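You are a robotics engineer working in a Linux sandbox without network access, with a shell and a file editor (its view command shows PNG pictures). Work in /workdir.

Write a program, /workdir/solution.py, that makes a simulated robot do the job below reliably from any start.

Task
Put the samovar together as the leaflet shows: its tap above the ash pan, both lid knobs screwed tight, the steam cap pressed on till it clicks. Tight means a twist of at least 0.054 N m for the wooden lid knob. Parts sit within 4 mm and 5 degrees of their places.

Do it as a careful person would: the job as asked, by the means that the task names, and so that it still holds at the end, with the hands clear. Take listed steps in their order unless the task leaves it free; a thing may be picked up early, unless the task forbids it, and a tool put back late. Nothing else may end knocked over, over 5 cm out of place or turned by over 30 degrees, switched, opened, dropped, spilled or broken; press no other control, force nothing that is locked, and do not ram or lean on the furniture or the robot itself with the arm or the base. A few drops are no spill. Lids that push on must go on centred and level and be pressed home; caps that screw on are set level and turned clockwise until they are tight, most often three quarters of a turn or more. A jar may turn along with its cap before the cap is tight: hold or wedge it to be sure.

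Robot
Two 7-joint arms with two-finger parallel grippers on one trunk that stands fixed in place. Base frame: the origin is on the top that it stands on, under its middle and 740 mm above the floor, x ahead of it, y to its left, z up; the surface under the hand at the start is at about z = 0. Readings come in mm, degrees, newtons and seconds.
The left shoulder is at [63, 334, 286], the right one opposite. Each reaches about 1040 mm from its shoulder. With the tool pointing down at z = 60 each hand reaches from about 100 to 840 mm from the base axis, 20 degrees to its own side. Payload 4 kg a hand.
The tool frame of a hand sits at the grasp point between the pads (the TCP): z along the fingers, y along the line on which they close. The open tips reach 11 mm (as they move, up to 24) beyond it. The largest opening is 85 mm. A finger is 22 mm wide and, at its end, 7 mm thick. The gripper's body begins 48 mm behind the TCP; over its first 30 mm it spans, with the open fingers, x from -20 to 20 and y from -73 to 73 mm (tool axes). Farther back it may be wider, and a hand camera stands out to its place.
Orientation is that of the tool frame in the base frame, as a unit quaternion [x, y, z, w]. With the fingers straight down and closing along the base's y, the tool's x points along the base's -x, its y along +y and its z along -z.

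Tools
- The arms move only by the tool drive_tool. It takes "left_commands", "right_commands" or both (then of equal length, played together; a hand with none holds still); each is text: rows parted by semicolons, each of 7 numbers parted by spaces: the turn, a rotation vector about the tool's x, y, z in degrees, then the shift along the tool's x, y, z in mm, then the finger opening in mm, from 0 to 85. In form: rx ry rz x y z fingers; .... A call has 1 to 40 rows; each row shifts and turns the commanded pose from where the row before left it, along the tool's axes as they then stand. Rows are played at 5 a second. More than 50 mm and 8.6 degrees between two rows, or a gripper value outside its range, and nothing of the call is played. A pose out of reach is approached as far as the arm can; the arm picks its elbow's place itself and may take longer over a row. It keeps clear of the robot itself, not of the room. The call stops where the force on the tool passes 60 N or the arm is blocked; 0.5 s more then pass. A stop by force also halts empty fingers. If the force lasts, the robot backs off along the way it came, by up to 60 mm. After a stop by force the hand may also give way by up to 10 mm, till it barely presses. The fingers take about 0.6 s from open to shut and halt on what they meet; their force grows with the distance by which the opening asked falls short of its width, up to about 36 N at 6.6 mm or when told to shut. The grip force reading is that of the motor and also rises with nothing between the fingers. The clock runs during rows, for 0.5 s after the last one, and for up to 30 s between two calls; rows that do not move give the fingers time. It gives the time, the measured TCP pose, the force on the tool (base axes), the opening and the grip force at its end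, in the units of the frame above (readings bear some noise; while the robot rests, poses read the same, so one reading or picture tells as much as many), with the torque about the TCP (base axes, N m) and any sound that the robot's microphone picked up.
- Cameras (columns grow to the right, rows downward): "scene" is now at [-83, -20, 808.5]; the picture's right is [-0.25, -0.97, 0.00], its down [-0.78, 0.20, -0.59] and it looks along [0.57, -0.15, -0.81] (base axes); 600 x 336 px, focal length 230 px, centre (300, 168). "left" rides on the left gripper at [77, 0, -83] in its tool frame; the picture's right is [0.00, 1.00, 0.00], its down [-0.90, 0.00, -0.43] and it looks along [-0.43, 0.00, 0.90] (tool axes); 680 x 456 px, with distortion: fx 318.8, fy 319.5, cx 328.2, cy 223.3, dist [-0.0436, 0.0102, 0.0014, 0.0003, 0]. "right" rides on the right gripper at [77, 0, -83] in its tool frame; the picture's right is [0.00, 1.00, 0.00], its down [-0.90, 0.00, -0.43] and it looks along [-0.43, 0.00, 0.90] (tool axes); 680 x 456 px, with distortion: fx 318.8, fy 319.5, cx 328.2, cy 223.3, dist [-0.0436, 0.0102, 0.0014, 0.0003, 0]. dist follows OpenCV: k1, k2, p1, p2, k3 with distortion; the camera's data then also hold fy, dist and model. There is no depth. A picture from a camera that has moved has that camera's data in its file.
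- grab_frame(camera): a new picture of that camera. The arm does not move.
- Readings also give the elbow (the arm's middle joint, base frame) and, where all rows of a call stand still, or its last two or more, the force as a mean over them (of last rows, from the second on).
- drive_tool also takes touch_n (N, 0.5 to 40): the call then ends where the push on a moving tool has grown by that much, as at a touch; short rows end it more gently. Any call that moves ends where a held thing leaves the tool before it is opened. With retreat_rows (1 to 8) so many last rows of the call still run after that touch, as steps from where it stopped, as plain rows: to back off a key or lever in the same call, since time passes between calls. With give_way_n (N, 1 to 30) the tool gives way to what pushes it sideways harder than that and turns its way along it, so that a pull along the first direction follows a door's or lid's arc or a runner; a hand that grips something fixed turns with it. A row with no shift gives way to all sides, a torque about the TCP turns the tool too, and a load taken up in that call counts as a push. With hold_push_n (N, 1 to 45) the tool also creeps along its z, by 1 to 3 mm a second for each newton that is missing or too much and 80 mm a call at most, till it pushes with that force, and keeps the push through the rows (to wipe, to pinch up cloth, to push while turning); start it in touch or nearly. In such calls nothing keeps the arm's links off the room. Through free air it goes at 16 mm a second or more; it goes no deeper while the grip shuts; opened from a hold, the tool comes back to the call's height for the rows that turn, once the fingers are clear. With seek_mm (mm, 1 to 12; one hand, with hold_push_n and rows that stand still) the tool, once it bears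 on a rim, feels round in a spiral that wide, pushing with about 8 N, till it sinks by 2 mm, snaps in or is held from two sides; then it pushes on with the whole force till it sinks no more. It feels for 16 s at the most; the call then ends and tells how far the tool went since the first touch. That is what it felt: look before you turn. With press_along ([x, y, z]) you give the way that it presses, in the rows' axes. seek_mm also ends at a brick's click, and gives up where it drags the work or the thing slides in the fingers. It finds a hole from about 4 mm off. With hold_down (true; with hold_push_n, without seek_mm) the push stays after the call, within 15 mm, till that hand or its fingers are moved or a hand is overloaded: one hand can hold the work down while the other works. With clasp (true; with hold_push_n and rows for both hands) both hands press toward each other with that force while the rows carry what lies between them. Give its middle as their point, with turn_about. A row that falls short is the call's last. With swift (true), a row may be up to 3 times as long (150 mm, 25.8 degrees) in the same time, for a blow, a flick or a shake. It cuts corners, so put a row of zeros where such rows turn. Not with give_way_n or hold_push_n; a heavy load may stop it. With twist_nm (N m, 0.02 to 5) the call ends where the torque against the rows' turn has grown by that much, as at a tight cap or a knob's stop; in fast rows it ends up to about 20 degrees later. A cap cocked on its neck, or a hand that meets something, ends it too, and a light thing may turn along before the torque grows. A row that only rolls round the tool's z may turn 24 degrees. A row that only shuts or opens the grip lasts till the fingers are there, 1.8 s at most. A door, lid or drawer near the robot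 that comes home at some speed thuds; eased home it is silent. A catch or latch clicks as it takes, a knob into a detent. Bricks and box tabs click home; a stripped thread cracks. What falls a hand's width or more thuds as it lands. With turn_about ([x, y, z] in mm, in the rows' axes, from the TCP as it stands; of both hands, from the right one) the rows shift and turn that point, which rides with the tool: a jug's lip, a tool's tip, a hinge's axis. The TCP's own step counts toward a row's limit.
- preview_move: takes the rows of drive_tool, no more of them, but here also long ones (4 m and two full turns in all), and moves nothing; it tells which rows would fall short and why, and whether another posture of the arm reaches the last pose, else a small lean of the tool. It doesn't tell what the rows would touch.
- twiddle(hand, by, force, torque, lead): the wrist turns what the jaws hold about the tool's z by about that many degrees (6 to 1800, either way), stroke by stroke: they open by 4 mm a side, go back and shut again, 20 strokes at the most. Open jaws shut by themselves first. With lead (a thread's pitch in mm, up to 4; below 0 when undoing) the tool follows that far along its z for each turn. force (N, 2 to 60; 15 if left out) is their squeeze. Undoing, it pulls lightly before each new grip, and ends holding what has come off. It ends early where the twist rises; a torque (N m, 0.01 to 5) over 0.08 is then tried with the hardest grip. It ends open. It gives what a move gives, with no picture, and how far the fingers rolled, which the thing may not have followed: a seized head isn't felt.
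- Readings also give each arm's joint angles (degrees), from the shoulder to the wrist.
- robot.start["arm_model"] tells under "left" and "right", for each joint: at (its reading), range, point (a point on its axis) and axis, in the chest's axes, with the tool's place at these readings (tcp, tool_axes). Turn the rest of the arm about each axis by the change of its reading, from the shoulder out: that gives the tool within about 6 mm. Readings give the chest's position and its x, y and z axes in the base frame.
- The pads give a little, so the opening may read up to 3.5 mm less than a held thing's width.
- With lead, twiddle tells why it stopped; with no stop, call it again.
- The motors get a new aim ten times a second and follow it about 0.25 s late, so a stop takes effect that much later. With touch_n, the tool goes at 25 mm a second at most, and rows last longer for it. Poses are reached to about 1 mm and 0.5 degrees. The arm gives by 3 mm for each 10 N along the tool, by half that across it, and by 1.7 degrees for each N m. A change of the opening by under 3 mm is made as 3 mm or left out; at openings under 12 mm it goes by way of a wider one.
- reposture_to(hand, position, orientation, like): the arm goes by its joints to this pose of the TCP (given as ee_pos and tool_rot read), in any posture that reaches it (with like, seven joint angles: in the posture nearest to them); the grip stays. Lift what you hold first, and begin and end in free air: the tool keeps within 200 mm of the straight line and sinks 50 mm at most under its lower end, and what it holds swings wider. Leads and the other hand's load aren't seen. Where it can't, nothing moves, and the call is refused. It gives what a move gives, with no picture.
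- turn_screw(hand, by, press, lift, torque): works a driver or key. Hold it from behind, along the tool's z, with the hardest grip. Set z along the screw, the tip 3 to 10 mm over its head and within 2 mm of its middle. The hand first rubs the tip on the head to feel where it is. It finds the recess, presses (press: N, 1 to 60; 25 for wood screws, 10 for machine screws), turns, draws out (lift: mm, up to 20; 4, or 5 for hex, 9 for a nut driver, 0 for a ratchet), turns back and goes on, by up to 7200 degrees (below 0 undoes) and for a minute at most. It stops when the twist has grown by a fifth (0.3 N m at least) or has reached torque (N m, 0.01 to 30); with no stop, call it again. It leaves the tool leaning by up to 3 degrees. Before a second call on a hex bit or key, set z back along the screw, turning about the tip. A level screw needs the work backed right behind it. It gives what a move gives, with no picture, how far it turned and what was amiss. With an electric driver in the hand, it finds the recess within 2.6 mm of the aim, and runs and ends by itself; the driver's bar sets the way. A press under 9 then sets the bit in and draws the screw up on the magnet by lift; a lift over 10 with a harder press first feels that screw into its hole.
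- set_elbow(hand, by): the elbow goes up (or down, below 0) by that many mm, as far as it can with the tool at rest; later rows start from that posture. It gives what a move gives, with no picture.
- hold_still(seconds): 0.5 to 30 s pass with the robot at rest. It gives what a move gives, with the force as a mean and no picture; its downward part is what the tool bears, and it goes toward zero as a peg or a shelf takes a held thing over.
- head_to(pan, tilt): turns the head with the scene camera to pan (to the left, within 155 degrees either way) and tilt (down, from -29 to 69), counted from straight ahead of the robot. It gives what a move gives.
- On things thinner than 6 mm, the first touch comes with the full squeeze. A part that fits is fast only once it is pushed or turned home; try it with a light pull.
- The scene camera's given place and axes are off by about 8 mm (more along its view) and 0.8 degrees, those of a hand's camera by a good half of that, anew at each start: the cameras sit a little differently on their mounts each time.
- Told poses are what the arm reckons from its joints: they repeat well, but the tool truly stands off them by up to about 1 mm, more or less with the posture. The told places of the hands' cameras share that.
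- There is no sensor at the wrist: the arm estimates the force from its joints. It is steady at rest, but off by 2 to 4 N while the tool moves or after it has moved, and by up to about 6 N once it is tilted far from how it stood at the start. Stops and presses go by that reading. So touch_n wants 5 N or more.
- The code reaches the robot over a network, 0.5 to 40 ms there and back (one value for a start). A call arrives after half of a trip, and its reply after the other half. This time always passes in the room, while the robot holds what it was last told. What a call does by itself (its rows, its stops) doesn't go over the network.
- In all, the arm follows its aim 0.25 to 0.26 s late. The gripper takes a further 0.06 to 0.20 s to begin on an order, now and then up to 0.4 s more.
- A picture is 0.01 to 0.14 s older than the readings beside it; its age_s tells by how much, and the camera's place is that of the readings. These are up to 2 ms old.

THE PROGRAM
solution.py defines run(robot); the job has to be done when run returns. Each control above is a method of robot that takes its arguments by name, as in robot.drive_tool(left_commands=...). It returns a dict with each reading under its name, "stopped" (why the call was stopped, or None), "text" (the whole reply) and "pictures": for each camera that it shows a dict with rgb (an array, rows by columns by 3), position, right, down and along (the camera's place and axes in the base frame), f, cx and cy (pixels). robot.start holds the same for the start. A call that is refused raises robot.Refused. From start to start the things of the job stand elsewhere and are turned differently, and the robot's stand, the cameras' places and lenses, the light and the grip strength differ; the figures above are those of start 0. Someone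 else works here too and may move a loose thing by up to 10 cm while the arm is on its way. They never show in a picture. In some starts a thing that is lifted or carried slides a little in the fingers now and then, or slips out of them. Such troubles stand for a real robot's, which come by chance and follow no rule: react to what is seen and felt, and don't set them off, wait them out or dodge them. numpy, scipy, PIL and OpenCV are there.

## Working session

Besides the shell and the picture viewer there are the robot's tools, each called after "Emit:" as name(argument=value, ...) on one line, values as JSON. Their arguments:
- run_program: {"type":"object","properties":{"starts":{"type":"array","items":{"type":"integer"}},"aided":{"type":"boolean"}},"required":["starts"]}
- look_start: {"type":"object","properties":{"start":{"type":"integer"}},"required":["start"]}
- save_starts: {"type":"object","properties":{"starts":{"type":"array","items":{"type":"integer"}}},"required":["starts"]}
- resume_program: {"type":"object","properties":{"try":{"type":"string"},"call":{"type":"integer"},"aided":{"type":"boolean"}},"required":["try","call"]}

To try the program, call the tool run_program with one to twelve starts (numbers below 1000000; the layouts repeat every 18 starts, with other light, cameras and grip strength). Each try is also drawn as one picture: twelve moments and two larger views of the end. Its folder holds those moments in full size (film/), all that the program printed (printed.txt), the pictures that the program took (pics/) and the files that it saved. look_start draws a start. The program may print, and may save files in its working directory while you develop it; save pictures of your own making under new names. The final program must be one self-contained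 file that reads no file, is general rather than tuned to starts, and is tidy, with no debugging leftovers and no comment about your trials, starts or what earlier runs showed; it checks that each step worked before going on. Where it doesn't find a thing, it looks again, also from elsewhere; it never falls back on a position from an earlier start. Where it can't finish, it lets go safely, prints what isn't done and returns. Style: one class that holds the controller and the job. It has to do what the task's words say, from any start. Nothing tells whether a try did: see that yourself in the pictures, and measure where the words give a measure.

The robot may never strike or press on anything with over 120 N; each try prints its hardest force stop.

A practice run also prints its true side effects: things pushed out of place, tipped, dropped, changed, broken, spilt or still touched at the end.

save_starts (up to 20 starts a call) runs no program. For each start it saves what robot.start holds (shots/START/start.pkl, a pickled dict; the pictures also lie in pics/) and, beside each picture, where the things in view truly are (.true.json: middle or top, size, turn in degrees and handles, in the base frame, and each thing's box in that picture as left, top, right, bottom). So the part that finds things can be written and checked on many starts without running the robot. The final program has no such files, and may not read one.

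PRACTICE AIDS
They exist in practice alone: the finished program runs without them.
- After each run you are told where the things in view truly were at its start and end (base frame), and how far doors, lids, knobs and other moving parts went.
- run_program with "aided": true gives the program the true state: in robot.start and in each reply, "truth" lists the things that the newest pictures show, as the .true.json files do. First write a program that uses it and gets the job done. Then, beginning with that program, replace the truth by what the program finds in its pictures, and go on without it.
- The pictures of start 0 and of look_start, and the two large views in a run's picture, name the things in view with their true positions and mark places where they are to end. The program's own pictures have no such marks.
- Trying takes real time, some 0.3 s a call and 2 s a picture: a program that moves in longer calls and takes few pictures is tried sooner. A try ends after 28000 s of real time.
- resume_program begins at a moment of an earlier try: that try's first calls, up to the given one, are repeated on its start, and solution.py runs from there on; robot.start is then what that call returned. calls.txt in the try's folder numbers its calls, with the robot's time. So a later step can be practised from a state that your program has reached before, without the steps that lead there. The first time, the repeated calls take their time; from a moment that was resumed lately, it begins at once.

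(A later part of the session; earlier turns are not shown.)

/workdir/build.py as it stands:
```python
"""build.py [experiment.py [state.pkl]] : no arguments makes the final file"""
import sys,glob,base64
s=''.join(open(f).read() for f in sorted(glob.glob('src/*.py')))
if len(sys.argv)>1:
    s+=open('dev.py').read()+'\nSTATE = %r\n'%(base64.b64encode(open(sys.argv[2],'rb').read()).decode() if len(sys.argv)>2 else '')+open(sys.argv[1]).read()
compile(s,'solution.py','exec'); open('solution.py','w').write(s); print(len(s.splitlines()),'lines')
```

```bash
cd /workdir && sed -n 370,730p src/f_job.py; cat dev.py
```

```text
        wrist_range = 120 if step.kind == 'knob' else 180
        for grip, hand in product(sorted(step.grips, key=lambda grip: grip.cost), HANDS):
            basic = grip.cost + 4 * (self.tool(hand)[1, 3] * np.sign(SHOULDER[hand][1]) > 500)
            if basic + 8.5 >= best.cost or not self.mounts[hand].known:
                continue
            picks = [(turn, *self.option(hand, turned_by(start, turn) @ grip.pose, grip.opening, obstacles,
                                         UP * hover_height(step, grip))) for turn in step.alike]
            drops = [(spin, *self.option(hand, turned_by(goal, spin) @ grip.pose, grip.release, obstacles, lead))
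                     for spin in step.spins if min(pick[1] for pick in picks) < np.inf]
            for (turn, taking, first), (spin, placing, second) in product(picks, drops):
                rolling = abs(first - self.state[hand + '_joint angles'][6]) + abs(second - first) + abs(second) / 2
                cost = basic + taking + placing + rolling / 150
                if cost < best.cost and abs(second) < wrist_range:
                    best = Record(cost=cost, hand=hand, grip=grip, turn=turn, spin=spin)
        return best if best.cost < np.inf else None

    def way_of(self, step):
        return self.goal_of(step)[:3, :3] @ step.way

    def lead_of(self, step):
        """From a part's seat to where it hovers clear of the samovar."""
        if step.way[2] == 0:
            return UP * 30 - self.way_of(step) * (step.depth + 5)
        return UP * (self.stack_top() + 22 - self.goal_of(step)[2, 3])

    # ------------------------------------------------------------ taking

    def take(self, step, plan):
        """Go over the part, make sure of its place, and grip it."""
        part, hand, grip = self.parts[step.name], plan.hand, plan.grip
        part.pose, above = turned_by(part.pose, plan.turn), hover_height(step, grip)
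        self.make_way_for(hand)
        self.opening[hand] = grip.opening
        self.travel(hand, raised(part.pose @ grip.pose, above))
        found = self.measure(part, [self.look(hand)], ON_ITS_LEVEL, 12)
        if not found.sure:
            part.decoys.append(part.pose)
            self.lose(part, 'it is not where it was')
        change, part.pose = inverse(part.pose) @ found.pose, found.pose
        if np.linalg.norm(change[:3, 3]) > 6 or abs(yaw_of(change)) > 15:
            raise Setback('it stands a little differently than was thought')
        self.glide(hand, raised(part.pose @ grip.pose, above - 15), 6)
        if self.glide(hand, part.pose @ grip.pose, 5, touch_n=8):
            raise Setback('the fingers met something')
        width = self.jaws(hand, 0)
        view = self.look(hand)
        found = fit([track(part.body, part.pose, [1, 2, 0.2, 1, 0.3, 3], view.tool)], [view], self.scenery(part), FINE)
        if abs(width - grip.width) > 2.5 or found.score < 0.2:
            self.jaws(hand, grip.opening)
            raise Setback('the grip is not as it should be')
        in_hand = inverse(view.tool) @ found.pose
        self.held = Record(part=part, step=step, hand=hand, grip=grip, width=width, seen=True,
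                           pose=grip.bias @ in_hand, shown=in_hand)
        shown = self.follow_load(view, (-3, 3), 0)
        self.held.shown, self.held.score = inverse(view.tool) @ shown.pose, shown.score
        if found.pose[2, 3] < BOARD + 3:
            part.home = found.pose

    def feel_load(self):
        held = self.held
        if held and self.state[held.hand + '_width'] < min(held.width - 2, held.width / 2):
            self.let_go()
            self.lose(held.part, 'it slipped out of the fingers')

    def follow_load(self, view, slides, swing):
        """Fit the load to a view where it was and where it may have slid or swung to, and keep the likelier fit."""
        held, others = self.held, self.scenery()
        body, before, pinch = held.part.body, view.tool @ held.shown, view.tool @ held.grip.pinch
        spans = dict(z=(np.ptp(slides) / 2, 1), pitch=(swing, 1.5))
        start = likeliest([view], body, moved(before, pinch[:3, 2] * np.mean(slides)), spans, others, pinch)
        stayed, slid = (fit([track(body, pose, SLIDING, pinch)], [view], others, FINE) for pose in (before, start))
        return slid if (slid.score - stayed.score - 0.03) * min(slid.seen, stayed.seen) > 2 else stayed

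    def see_load(self, view):
        """Keep up with a part that has slid or swung in the fingers."""
        self.feel_load()
        held = self.held
        found = self.follow_load(view, (-8, held.step.slack), 27)
        shown = inverse(view.tool) @ found.pose
        change = shown @ inverse(held.shown)
        at_pinch = inverse(held.grip.pinch) @ change @ held.grip.pinch
        if found.score > 0.72 * held.score and (np.linalg.norm(at_pinch[:3, 3]) > 1.5 or tilt_of(at_pinch) > 2.2):
            held.pose, held.shown = change @ held.pose, shown
        held.part.pose, held.seen = view.tool @ held.pose, found.score > 0.5 * held.score
        return found

    def lift(self):
        """Raise the load, drawing it out of its recess first if it is in one."""
        hand, step = self.held.hand, self.held.step
        way, left = self.way_of(step), distance(self.tool(hand) @ self.held.pose, self.goal_of(step))
        if way[2] == 0 and left < step.depth:
            self.glide(hand, moved(self.aim[hand], -way * (step.depth + 5 - left)), 4)
        self.glide(hand, raised(self.aim[hand], hover_height(step, self.held.grip)), 8)
        self.feel_load()

    # ------------------------------------------------------------ placing

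    def seat_of(self, step, spin):
        """The part's pose when it has been set on its base."""
        return raised(turned_by(self.goal_of(step), spin), step.proud)

    def bring(self, step, spin):
        """Carry the load to just before its seat, making sure of its base from two sides on the way."""
        held, hand, base = self.held, self.held.hand, self.parts[step.base]
        over_seat = moved(turned_by(self.goal_of(step), spin), self.lead_of(step))
        hover = over_seat @ inverse(held.pose)
        across = unit(hover[:3, 1] * [1, 1, 0])
        off_centre = held.pose[1, 3] if abs(held.pose[1, 3]) > 30 else (self.tool(hand) - hover)[:3, 3] @ across
        across *= np.copysign(55 + 0.55 * np.ptp(held.part.body.rough[:, 0]), off_centre)
        aside = self.first_free(hand, (moved(hover, across * share + UP * more)
                                       for share in (1, 0.7, -1, -0.7) for more in (0, 40, 80)), 15)
        self.travel(hand, hover if aside is None else aside)
        views = [self.look(hand)]
        if self.glide(hand, over_seat @ inverse(held.pose), 20):
            raise Setback('the load met something')
        views.append(self.look(hand))
        found = self.measure(base, views, ON_ITS_LEVEL, 6)
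        if not found.sure:
            self.lose(self.foot, 'the samovar has been moved')
        base.pose = upright((*found.pose[:2, 3], base.pose[2, 3]), yaw_of(found.pose))
        if tilt_of(held.part.pose) > 15 or not held.seen:
            raise Setback('it has turned in the fingers')
        back = UP * (step.way[2] == 0) - self.way_of(step) * (step.depth + 5 - step.proud)
        front = moved(self.seat_of(step, spin), back) @ inverse(held.pose)
        if self.aim[hand][2, 3] > front[2, 3] + 30:
            self.glide(hand, raised(front, 20), 10)
        if self.glide(hand, front, 5, touch_n=8):
            raise Setback('the load met something')

    def insert(self, seat, way, depth, push=5):
        """Feel the load into its place; where it stands on a rim, try again where the rim pushed it."""
        held, hand, level = self.held, self.held.hand, way[2] == 0
        sides = np.array([np.cross(way, UP), UP / 2] if level else np.eye(3)[:2])
        lag = ((self.aim[hand] - self.tool(hand)) @ held.pose)[:3, 3]
        lag -= way * (lag @ way)
        pecks, pushed = list(PECKS), np.zeros(2)
        while pecks:
            self.look(hand)
            end = moved(seat, pecks.pop(0) @ sides + lag + 0.9 * UP * level) @ inverse(held.pose)
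            self.glide(hand, moved(end, -way * (depth + 2.5)), 4)
            self.glide(hand, moved(end, way * (2 if level else 3 + 0.3 * push)), 2 if level else 1.5, touch_n=push)
            pushed += sides @ (((self.tool(hand) - self.aim[hand]) @ held.pose)[:3, 3] + lag)
            self.look(hand)
            short = (seat - held.part.pose)[:3, 3] @ way
            if short < -3.5:
                raise Setback('nothing bears it')
            if short < min(depth / 2, 3.3) and tilt_of(inverse(seat) @ held.part.pose) < 5:
                return
            self.glide(hand, moved(self.aim[hand], -way * (depth + 5 - short)), 4)
            pecks.sort(key=lambda offset: round(np.linalg.norm(offset - 1.5 * pushed), 1))
        raise Setback('it does not go in')

    def let_go(self):
        held, self.held = self.held, None
        held.part.pose = self.tool(held.hand) @ held.pose
        self.jaws(held.hand, held.grip.release)

    def withdraw(self, hand):
        """Draw the open fingers off along their length, then rise clear of the things around."""
        self.glide(hand, self.aim[hand] @ frame(-30 * UP), 8)
        near = [carry(part.pose, part.body.rough)[:, 2].max() for part in self.known()
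                if np.linalg.norm((part.pose - self.aim[hand])[:2, 3]) < 110]
        self.glide(hand, raised(self.aim[hand], max(max(near, default=0) + 55 - self.aim[hand][2, 3], 15)), 15)

    def set_down(self, spot):
        """Stand the load on a free spot; level, unless it has swung too far in the fingers for that."""
        held, hand = self.held, self.held.hand
        height = hover_height(held.step, held.grip)
        if self.first_free(hand, [raised(spot, height) @ inverse(held.pose)], 5) is None:
            spot = spot @ held.grip.pose @ held.pose
            spot = raised(spot, held.part.home[2, 3] - carry(spot, held.part.body.rough)[:, 2].min())
        self.travel(hand, raised(spot, height) @ inverse(held.pose))
        self.look(hand)
        self.glide(hand, raised(spot, 25) @ inverse(held.pose), 5)
        self.insert(spot, -UP, 20)
        self.let_go()
        held.part.pose = upright(held.part.pose[:3, 3], yaw_of(held.part.pose))
        self.withdraw(hand)

    # ------------------------------------------------------------ fastening

    def screw_tight(self, hand):
        """Turn the knob between the fingers clockwise, a stroke at a time, until it resists twice running."""
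        middle, stops = self.aim[hand], 0
        for count in range(32):
            if self.glide(hand, turned_by(raised(middle, -0.2 * min(count, 16)), -STROKE / 2)):
                raise Setback('the fingers met something')
            self.state = self.robot.twiddle(hand=hand, by=STROKE, force=15, torque=KNOB_TORQUE, lead=1.0)
            self.aim[hand] = self.tool(hand)
            stops = stops + 1 if self.state['stopped'] else 0
            if stops == 2:
                self.glide(hand, raised(middle, -3))
                return
        raise Setback('it does not get tight')

    def press_home(self, hand, part):
        """Press the cap with the shut finger tips, ever harder, until it snaps on."""
        tips = part.pose[:3, 3] + UP * (np.ptp(part.body.rows[:, 2]) + finger_reach(0))
        pose = pointing_down(tips, heading_of(self.aim[hand]))
        self.glide(hand, self.aim[hand] @ frame(-25 * UP), 8)
        self.jaws(hand, 0)
        self.glide(hand, raised(pose, 9), 4)
        for force in (16, 28, 40, 40):
            self.glide(hand, raised(pose, 2), 4)
            self.glide(hand, raised(pose, -19), 1, touch_n=force)
            if self.snapped:
                return
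        raise Setback('it does not click')

    # ------------------------------------------------------------ the job

    def misfit(self, step, pose):
        """How far a part stands off its seat, as a share of what is allowed."""
        off = inverse(self.goal_of(step)) @ pose
        twist = 0 if step.alike is ALL_ROUND else wrap(yaw_of(off), 360 / len(step.alike))
        return max(np.linalg.norm(off[:3, 3] / ((7, 7, 2.5) if step.proud else 4)), tilt_of(off) / 5, abs(twist) / 5)

    def inspect(self, step, hand, views):
        """Find a part on or about its seat, from two more sides."""
        part, side = self.parts[step.name], heading_of(self.aim[hand]) - 180
        part.pose = upright((*part.pose[:2, 3], self.goal_of(step)[2, 3]), yaw_of(part.pose))
        views = views + self.look_from(hand, part, (side - 80, side + 80), -15)
        spans = dict(x=(12, 1.5), y=(12, 1.5), z=(9, 1.5))
        part.pose = likeliest(views, part.body, part.pose, spans, self.scenery(part))
        return self.measure(part, views, SEATED * [1, 1, 3, 3, 3, 1], 1.5)

    def confirm(self, step, hand):
        """Check that the part sits as it should, looking from more sides where that is in doubt."""
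        part, goal = self.parts[step.name], self.goal_of(step)
        part.pose, views = upright(goal[:3, 3], yaw_of(part.pose)), [self.look(hand)]
        found = self.measure(part, views, SEATED, 1.5)
        if not found.sure or self.misfit(step, found.pose) > 0.6:
            found = self.inspect(step, hand, views)
        part.pose = found.pose
        if not found.sure:
            self.lose(part, 'it is not on its seat')
        if self.misfit(step, found.pose) > ALLOWED:
            raise Setback('it does not sit right')

    def pass_on(self, step):
        """Move a part to a spot that a larger one has left, from which one hand can bring it to its seat."""
        part, goal = self.parts[step.name], self.goal_of(step)
        for other in self.stack():
            if other.home is None or np.ptp(other.body.rough[:, 0]) < 60:
                continue
            spot = upright(other.home[:3, 3], yaw_of(part.pose))
            if self.obstacles(part).query(carry(spot, part.body.rough))[0].min() < 20:
                continue
            plan = self.plan(step, spot, goal, self.lead_of(step)) and self.plan(step, part.pose, spot, 55 * UP)
            if plan:
                self.take(step, plan)
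                self.lift()
                self.set_down(turned_by(spot, plan.spin))
                return self.plan(step, part.pose, goal, self.lead_of(step))
        return None

    def assemble(self, step):
        """Bring a part to its seat, or go on from there if it is on it already, and fasten it."""
        part, goal = self.parts[step.name], self.goal_of(step)
        plan = self.plan(step, part.pose, goal, self.lead_of(step)) or self.pass_on(step)
        if plan is None:
            raise DeadEnd('no hand can bring the %s to its place' % step.name)
        hand = plan.hand
        if step.proud and distance(part.pose, goal) < step.proud + 2:
            grip = turned_by(upright(part.pose[:3, 3], yaw_of(goal)), plan.spin) @ plan.grip.pose
            self.make_way_for(hand)
            self.opening[hand] = plan.grip.release
            self.travel(hand, raised(grip, 60))
            self.glide(hand, grip, 5, touch_n=8)
        else:
            self.take(step, plan)
            self.lift()
            self.bring(step, plan.spin)
            self.snapped = False
            self.insert(self.seat_of(step, plan.spin), self.way_of(step), step.depth - step.proud, step.push)
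            self.let_go()
        if step.kind == 'knob':
            self.screw_tight(hand)
        elif step.kind == 'steam cap':
            self.press_home(hand, part)
        self.withdraw(hand)
        self.confirm(step, hand)

    def recover(self):
        """After a setback: put a load back and get clear."""
        self.feel_load()
        if self.held:
            self.lift()
            self.set_down(self.held.part.home)
        for hand in HANDS:
            if self.room_at(hand, self.state[hand + '_joint angles'], self.obstacles()) < 35:
                self.withdraw(hand)

    def locate(self, step):
        """Find the foot, its front and the step's part, as far as they are not known."""
        if self.foot.lost:
            self.find_foot_again()
        if not self.front_known:
            self.find_front()
        part, goal = self.parts[step.name], self.goal_of(step)
        if part.lost and part.pose is not None and np.linalg.norm((part.pose - goal)[:2, 3]) < 30 + step.depth:
            hand = self.nearest_hand(goal[:2, 3])
            self.make_way_for(hand)
            found = self.inspect(step, hand, [])
            part.pose, part.lost = found.pose, not found.sure
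        if part.lost:
            self.find_again(part)

    def persist(self, step):
        """Try a step until it is done."""
        part = self.parts[step.name]
        for attempt in range(ATTEMPTS):
            try:
                if attempt:
                    self.recover()
                self.locate(step)
                if step.proud or self.misfit(step, part.pose) > ALLOWED:
                    self.assemble(step)
            except (Setback, self.robot.Refused) as setback:
                print('Setback with the %s: %s.' % (step.name, setback))
            else:
                part.pose, part.seated = upright((*part.pose[:2, 3], self.goal_of(step)[2, 3]), yaw_of(part.pose)), True
                return
        self.recover()
        raise DeadEnd('the %s would not go on' % step.name)


    def finish(self):
        """Leave nothing in the hands and take them out of the way."""
        if self.held:
            hand = self.held.hand
            self.glide(hand, raised(self.aim[hand], -(self.tool(hand) @ self.held.pose)[2, 3] - 5), 5, touch_n=6)
            self.let_go()
            self.withdraw(hand)
        for hand in HANDS:
            self.park(hand)

    def run(self):
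        for stage in (self.build, self.finish):
            try:
                stage()
            except (DeadEnd, Setback, self.robot.Refused) as reason:
                print('Stopped: %s.' % reason)
        missing = [part.name for part in self.parts.values() if not part.seated]
        print('Not put on: %s.' % ', '.join(missing) if missing else 'The samovar is assembled.')

    def build(self):
        self.survey()
        for step in STEPS:
            self.persist(step)


def run(robot):
    SamovarAssembler(robot).run()


# ================================================================ practice only
import pickle, base64, time
ATTEMPTS = 4; PECKS = PECKS[:8]
np.set_printoptions(precision=1, suppress=True, linewidth=200)
TRUE = {'samovar foot': 'foot', 'fire grate': 'grate', 'samovar boiler': 'boiler', 'flue pipe': 'flue pipe', 'boiler lid': 'lid',
        'teapot crown': 'crown', 'porcelain teapot': 'teapot', 'tea strainer': 'strainer', 'teapot lid': 'teapot lid', 'ash pan': 'ash pan',
        'tap plug': 'tap plug', 'wooden lid knob': 'knob', 'steam cap': 'steam cap', 'samovar leaflet': 'leaflet'}
OFFSET = {'boiler': (0, -27.7), 'teapot': (-0.3, 0)}
def true_pose(t):
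    kind = TRUE[t['name']]
    return upright([*t['centre'][:2], t['foot_top_z'][0]], t['yaw']) @ frame([*-np.array(OFFSET.get(kind, (0, 0))), 0])
class Spy:
    def __init__(s, robot, n=0): s.r, s.n, s.start, s.Refused, s.truth, s.log = robot, n, robot.start, robot.Refused, [], []; s.wall = {}; s.cpu = []; s.c0 = time.process_time(); s.owner = None
    def __getattr__(s, k):
        def call(**kw):
            s.n += 1; t0 = time.time(); s.cpu.append(time.process_time() - s.c0)
            try: r = getattr(s.r, k)(**kw)
            except s.Refused as e:
                s.n -= 1; s.owner.say('REFUSED', k, str(e)[:150]); raise
            s.wall[k] = s.wall.get(k, 0) + time.time() - t0; s.c0 = time.process_time()
            if r.get('truth'): s.truth = r['truth']
            s.log.append('%d %s %s -> %s' % (s.n, k, str(kw)[:260], r['text'][:1600] if k != 'grab_frame' else ''))
            heard = re.findall(r'heard:.*', r['text'])
            if heard or k == 'twiddle' and r['stopped'] or k == 'reposture_to' and r['stopped']: s.owner.say('EVENT', k, heard, str(r['stopped'])[:70], re.findall(r'rolled: \S+', r['text']))
            return r
        return call
class Dev(SamovarAssembler):
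    loud = False
    def __init__(s, robot):
        super().__init__(Spy(robot)); s.robot.owner = s; s.shots = []; s.lines = []; s.ctx = ''
    def say(s, *a):
        line = ' '.join(str(x) for x in (s.robot.n, *a)); s.lines.append(line)
        if s.loud: print(line)
    def err(s, part, pose):
        ts = [t for t in s.robot.truth if TRUE.get(t['name']) == part.kind]
        if not ts: return ''
        t = min(ts, key=lambda t: np.linalg.norm(true_pose(t)[:3, 3] - pose[:3, 3]))
        return 'err %s %s t%d' % ((pose - true_pose(t))[:3, 3], '' if part.kind not in ('foot', 'ash pan', 'boiler', 'lid', 'tap plug', 'teapot') else '%.1f' % wrap(yaw_of(pose) - t['yaw']), t['tilt'])
    def measure(s, part, views, leeway, reach):
        import sys
        found = super().measure(part, views, leeway, reach)
        if not found.sure and found.seen and s.robot.truth:
            ts = [true_pose(t) for t in s.robot.truth if TRUE.get(t['name']) == part.kind and t['tilt'] < 4]
            if any(distance(t, found.pose) < 3 for t in ts) and sys._getframe(1).f_code.co_name != 'confirm': found.sure = True; s.say('FALSE ALARM')
        s.say(sys._getframe(1).f_code.co_name, part.name, '%.2f/%d' % (found.score, found.seen), (found.pose - part.pose)[:3, 3], 'y%.1f t%.1f' % (wrap(yaw_of(found.pose) - yaw_of(part.pose)), tilt_of(found.pose)), s.err(part, found.pose))
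        return found
    def see_load(s, view):
        before = s.held.shown; found = super().see_load(view); h = s.held; c = inverse(view.tool @ h.grip.pinch) @ found.pose @ inverse(before) @ h.grip.pinch
        s.say(' load', h.part.name, '%.2f/%.2f/%d' % (found.score, h.score, found.seen), 'w%.1f' % s.state[h.hand + '_width'], c[:3, 3], turn_of(c), 'ADOPT' * (h.shown is not before), s.err(h.part, h.part.pose), 'stop' * bool(s.state['stopped']), 'lag', ((s.aim[h.hand] - view.tool) @ h.pose)[:3, 3])
        return found
    def take(s, step, plan):
        s.say('PLAN', step.name, 't%.0f' % s.state['time_s'], plan.hand, 'gc', plan.grip.cost, 'turn', plan.turn, 'spin', plan.spin, 'cost %.1f' % plan.cost)
        super().take(step, plan); h = s.held
        s.say(' grip', 'w%.1f' % h.width, 'F', s.state[h.hand + '_grip_force'], '%.2f' % h.score, (h.pose - inverse(h.grip.pose))[:3, 3], s.err(h.part, s.tool(h.hand) @ h.pose))
    def insert(s, seat, way, depth, push=5):
        n = len(s.shots); h = s.held; s.say(' lag', ((s.aim[h.hand] - s.tool(h.hand)) @ h.pose)[:3, 3]); super().insert(seat, way, depth, push)
        s.say(' in', s.held.part.name, 'pecks', (len(s.shots) - n) // 2, (s.held.part.pose - seat)[:3, 3], 'F', s.state[s.held.hand + '_ft_force'])
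    def search(s, parts, views):
        super().search(parts, views)
        s.say('search', len(views), 't%.0f' % s.state['time_s'], 'missing', [p.name for p in parts if p.lost], [(p.name, p.pose[:3, 3].round().tolist()) for p in parts if not p.lost and len(parts) < 4])
    def survey(s):
        super().survey(); s.say('mounts', {h: m.change.round(1).tolist() for h, m in s.mounts.items()}, 'leaflet', len(s.leaflet))
    def find_front(s):
        super().find_front(); s.say('front', s.foot.pose[:3, 3], '%.1f' % yaw_of(s.foot.pose), s.err(s.foot, s.foot.pose))
    def assemble(s, step):
        try: super().assemble(step)
        except Setback as e:
            s.say('SETBACK', step.name, e); raise
        finally: s.dump()
    def persist(s, step):
        s.mark(); super().persist(step)
    def screw_tight(s, hand):
        n = s.robot.n; super().screw_tight(hand); s.say(' screwed', (s.robot.n - n - 1) // 2, 'strokes')
    def look(s, hand):
        n = s.robot.n + 1
        s.shots.append(dict(n=n, hand=hand, tool=s.tool(hand), w=s.state[hand + '_width'], mount=s.mounts[hand].change.copy(),
                            poses={k: None if p.lost else p.pose for k, p in s.parts.items()}, held=s.held and s.held.part.name, inhand=s.held and s.held.pose))
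        try: v = super().look(hand)
        finally: s.shots[-1]['truth'] = s.robot.truth
        s.last = v; v.n = n
        return v
    def mark(s):
        pickle.dump(dict(n=s.robot.n, aim=s.aim, opening=s.opening, mounts={h: vars(m) for h, m in s.mounts.items()}, leaflet=s.leaflet.astype(np.float32), front=s.front_known,
                         parts={k: {a: b for a, b in vars(p).items() if a != 'body'} for k, p in s.parts.items()}), open('state%03d.pkl' % s.robot.n, 'wb'))
    def restore(s):
        d = pickle.loads(base64.b64decode(STATE)); s.robot.n = d['n']; s.opening = d['opening']; s.leaflet = d['leaflet']; s.front_known = d['front']; s.started = True
        for h, m in d['mounts'].items(): vars(s.mounts[h]).update(m)
        for k, p in d['parts'].items(): vars(s.parts[k]).update(p)
        s.state = s.robot.r.start; s.aim = d['aim']
    def dump(s):
        pickle.dump(s.shots, open('shots.pkl', 'wb')); open('log.txt', 'w').write('\n'.join(s.robot.log)); open('lines.txt', 'w').write('\n'.join(s.lines))
def run(robot):
    d = Dev(robot)
    try:
        if STATE: d.restore()
        experiment(d)
    except Exception:
        import traceback; print(re.sub(r"\n    .*", "", traceback.format_exc())[-900:])
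    finally:
        d.say('end t%.0f' % d.state['time_s'], 'wall', {k: round(v) for k, v in d.robot.wall.items()}, 'cpu', round(sum(d.robot.cpu)), 'MB', __import__('resource').getrusage(0).ru_maxrss // 1024); d.dump()
```

```bash
cd /workdir && python build.py x7.py && python -c "import ast;ast.parse(open('solution.py').read())" && cat fake.py | head -80
```

```text
1699 lines
"""a kinematic stand-in with oracle vision, to catch plain bugs: python fake.py START [loud] [trouble...]"""
import sys,pickle,json,glob,os,numpy as np,time
exec(open('solution.py').read())
st=sys.argv[1]; S=pickle.load(open(f'shots/{st}/start.pkl','rb')); truth=[]
for f in glob.glob(f'shots/{st}/pics/*.true.json'):
    for t in json.load(open(f))['things']:
        if not any(t['name']==u['name'] and t['centre']==u['centre'] for u in truth): truth.append(t)
TROUBLE=sys.argv[3:]
W=[Record(kind=TRUE[t['name']],pose=true_pose(t),t=t) for t in truth if t['name'] in TRUE]
LEAF=[w for w in W if w.kind=='leaflet']; W=[w for w in W if w.kind!='leaflet']
assert len(W)==14,[w.kind for w in W]
def nearest(body,pose):
    k=[k for k in SHAPES if body_of(k) is body][0]; k='lid' if k=='lid marks' else k
    return min([w for w in W if w.kind==k],key=lambda w:distance(w.pose,pose))
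def like(w,pose):
    p=w.pose; per={'grate':36,'foot':90,'tap plug':180,'lid':360,'ash pan':360,'boiler':360,'teapot':360}.get(w.kind,1e-3)
    d=yaw_of(inverse(p)@pose); return turned_by(p,d-wrap(d,per))
def fit(tracks,views,others=(),scales=(),mount=None):
    for t in tracks:
        w=nearest(t.body,t.pose); ok=distance(w.pose,t.pose)<14 and len(views)
        t.score=.7 if ok else .1; t.seen=100
        if ok: t.pose=like(w,t.pose)
    return tracks[0]
likeliest=lambda views,body,pose,*a,**k:pose
facing=lambda views,kind,pose:pose
def recess_contrast(view,foot): return .5*(abs(yaw_of(inverse(nearest(body_of('foot'),foot).pose)@foot))<10)
def leaflet_face(views):
    if not LEAF: return np.zeros((0,3))
    t=LEAF[0].t; P=upright([*t['centre'][:2],0],t['yaw'])
    return carry(P,[(x,-96+z*.5,z) for x in range(-210,211,10) for z in range(0,270,10)])
def free_pixels(v): return None
def make_view(p,m=None): return Record(pose=frame(p['position']),told=frame(p['position']),screens=[])
def search(s,parts,views):
    for p in parts: p.lost=True
    for p in parts:
        c=[w for w in W if w.kind==p.kind and not any(q.pose is not None and not q.lost and q.kind==p.kind and distance(q.pose,w.pose)<9 for q in s.parts.values())
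           and sum(np.linalg.norm((v.pose-w.pose)[:2,3])<250 for v in views)>1]
        if c: p.pose=turned_by(c[0].pose,90*(p.kind=='foot')); p.lost=False
def calibrate(s,h,views): s.mounts[h].known=any(v.hand==h for v in views)
SamovarAssembler.search=search; SamovarAssembler.calibrate=calibrate
class Fake:
    class Refused(Exception): pass
    def __init__(s): s.start=dict(S,truth=truth*('truth' in TROUBLE),stopped=None,text=''); s.s=dict(s.start); s.held=None; s.turned=0; s.cost={}; s.nheld=0
    def put(s,h,T,q,dt,what):
        s.s=dict(s.s,stopped=None,text=''); s.s[h+'_ee_pos']=T[:3,3].tolist(); s.s[h+'_tool_rot']=Rotation.from_matrix(T[:3,:3]).as_quat().tolist(); s.s['time_s']+=dt
        s.cost[what]=s.cost.get(what,0)+dt
        if q is None:
            q,m=joint_angles(h,T); assert m>0,('reach',T)
        s.s[h+'_joint angles']=list(q)
        if s.held and s.held[0]==h:
            s.held[1].pose=T@s.held[2]; s.nheld+=1
            if 'drop:'+s.held[1].kind.replace(' ','_') in TROUBLE and s.nheld==2:
                TROUBLE.remove('drop:'+s.held[1].kind.replace(' ','_')); w=s.held[1]; w.pose=upright((*(w.pose[:2,3]+5),8),yaw_of(w.pose)+10); s.held=None; s.s[h+'_width']=0
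        return s.s
    def T(s,h): return frame(s.s[h+'_ee_pos'],Rotation.from_quat(s.s[h+'_tool_rot']).as_rotvec(degrees=True))
    def drive_tool(s,**k):
        h='left' if 'left_commands' in k else 'right'; T=T0=s.T(h); rows=[[float(x) for x in r.split()] for r in k[h+'_commands'].split(';')]
        assert len(rows)<=40; stop=None; dt=.5; text=''
        for v in rows:
            assert np.linalg.norm(v[3:6])<=50 and np.linalg.norm(v[:3])<=8.6 and 0<=v[6]<=85,v
            T2=T@frame(v[3:6],v[:3]); dt+=max(.2,np.linalg.norm(v[3:6])/25*('touch_n' in k))
            if s.held and s.held[0]==h and 'touch_n' in k:
                w=s.held[1]; P=T2@s.held[2]; step=[x for x in STEPS if x.kind==w.kind][0]
                z=8 if np.linalg.norm((P-W0.pose)[:2,3])>110 else SEAT[step.name]+step.proud
                if P[2,3]<z and step.way[2]: T=raised(T2,z-P[2,3]); stop="row's line"; break
            if not s.held and k.get('touch_n',0)>=16: text='heard: snap'; w=[w for w in W if w.kind=='steam cap'][0]; w.pose[2,3]=SEAT['steam cap']; stop="row's line"; break
            T=T2
        q=s.s[h+'_joint angles']; roll=np.abs(T[:3,2:]-T0[:3,2:]).max()<.01
        s.put(h,T,[*q[:6],q[6]+SENSE[h][6]*sum(r[2] for r in rows)] if roll else None,dt,'roll' if roll and len(rows)>1 else 'drive'); o=rows[-1][6]
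        assert abs(s.s[h+'_joint angles'][6])<=175
        if o==0 and not s.held and s.s[h+'_width']>0:
            c=[(np.linalg.norm(carry(w.pose,g.pose[:3,3])-T[:3,3]),i,g.width) for i,w in enumerate(W) for x in STEPS if x.kind==w.kind for g in x.grips]
            if min(c)[0]<8: w=W[min(c)[1]]; s.held=(h,w,inverse(T)@w.pose,min(c)[2]); s.nheld=0
        if o>0 and s.held and s.held[0]==h: s.held=None
        s.s[h+'_width']=s.held[3] if s.held and s.held[0]==h else o; s.s['stopped']=stop; s.s['text']=text; return s.s
    def reposture_to(s,hand,position,orientation,like):
        for t in list(TROUBLE):
            if t.startswith('move:') and s.s['time_s']>float(t.split(':')[2]):
                TROUBLE.remove(t); w=[w for w in W if w.kind==t.split(':')[1].replace('_',' ')][0]; w.pose=moved(w.pose,(-50,40,0),(0,0,20))
        return s.put(hand,frame(position,Rotation.from_quat(orientation).as_rotvec(degrees=True)),like,1+np.abs(np.subtract(like,s.s[hand+'_joint angles'])).max()/20,'reposture')
```

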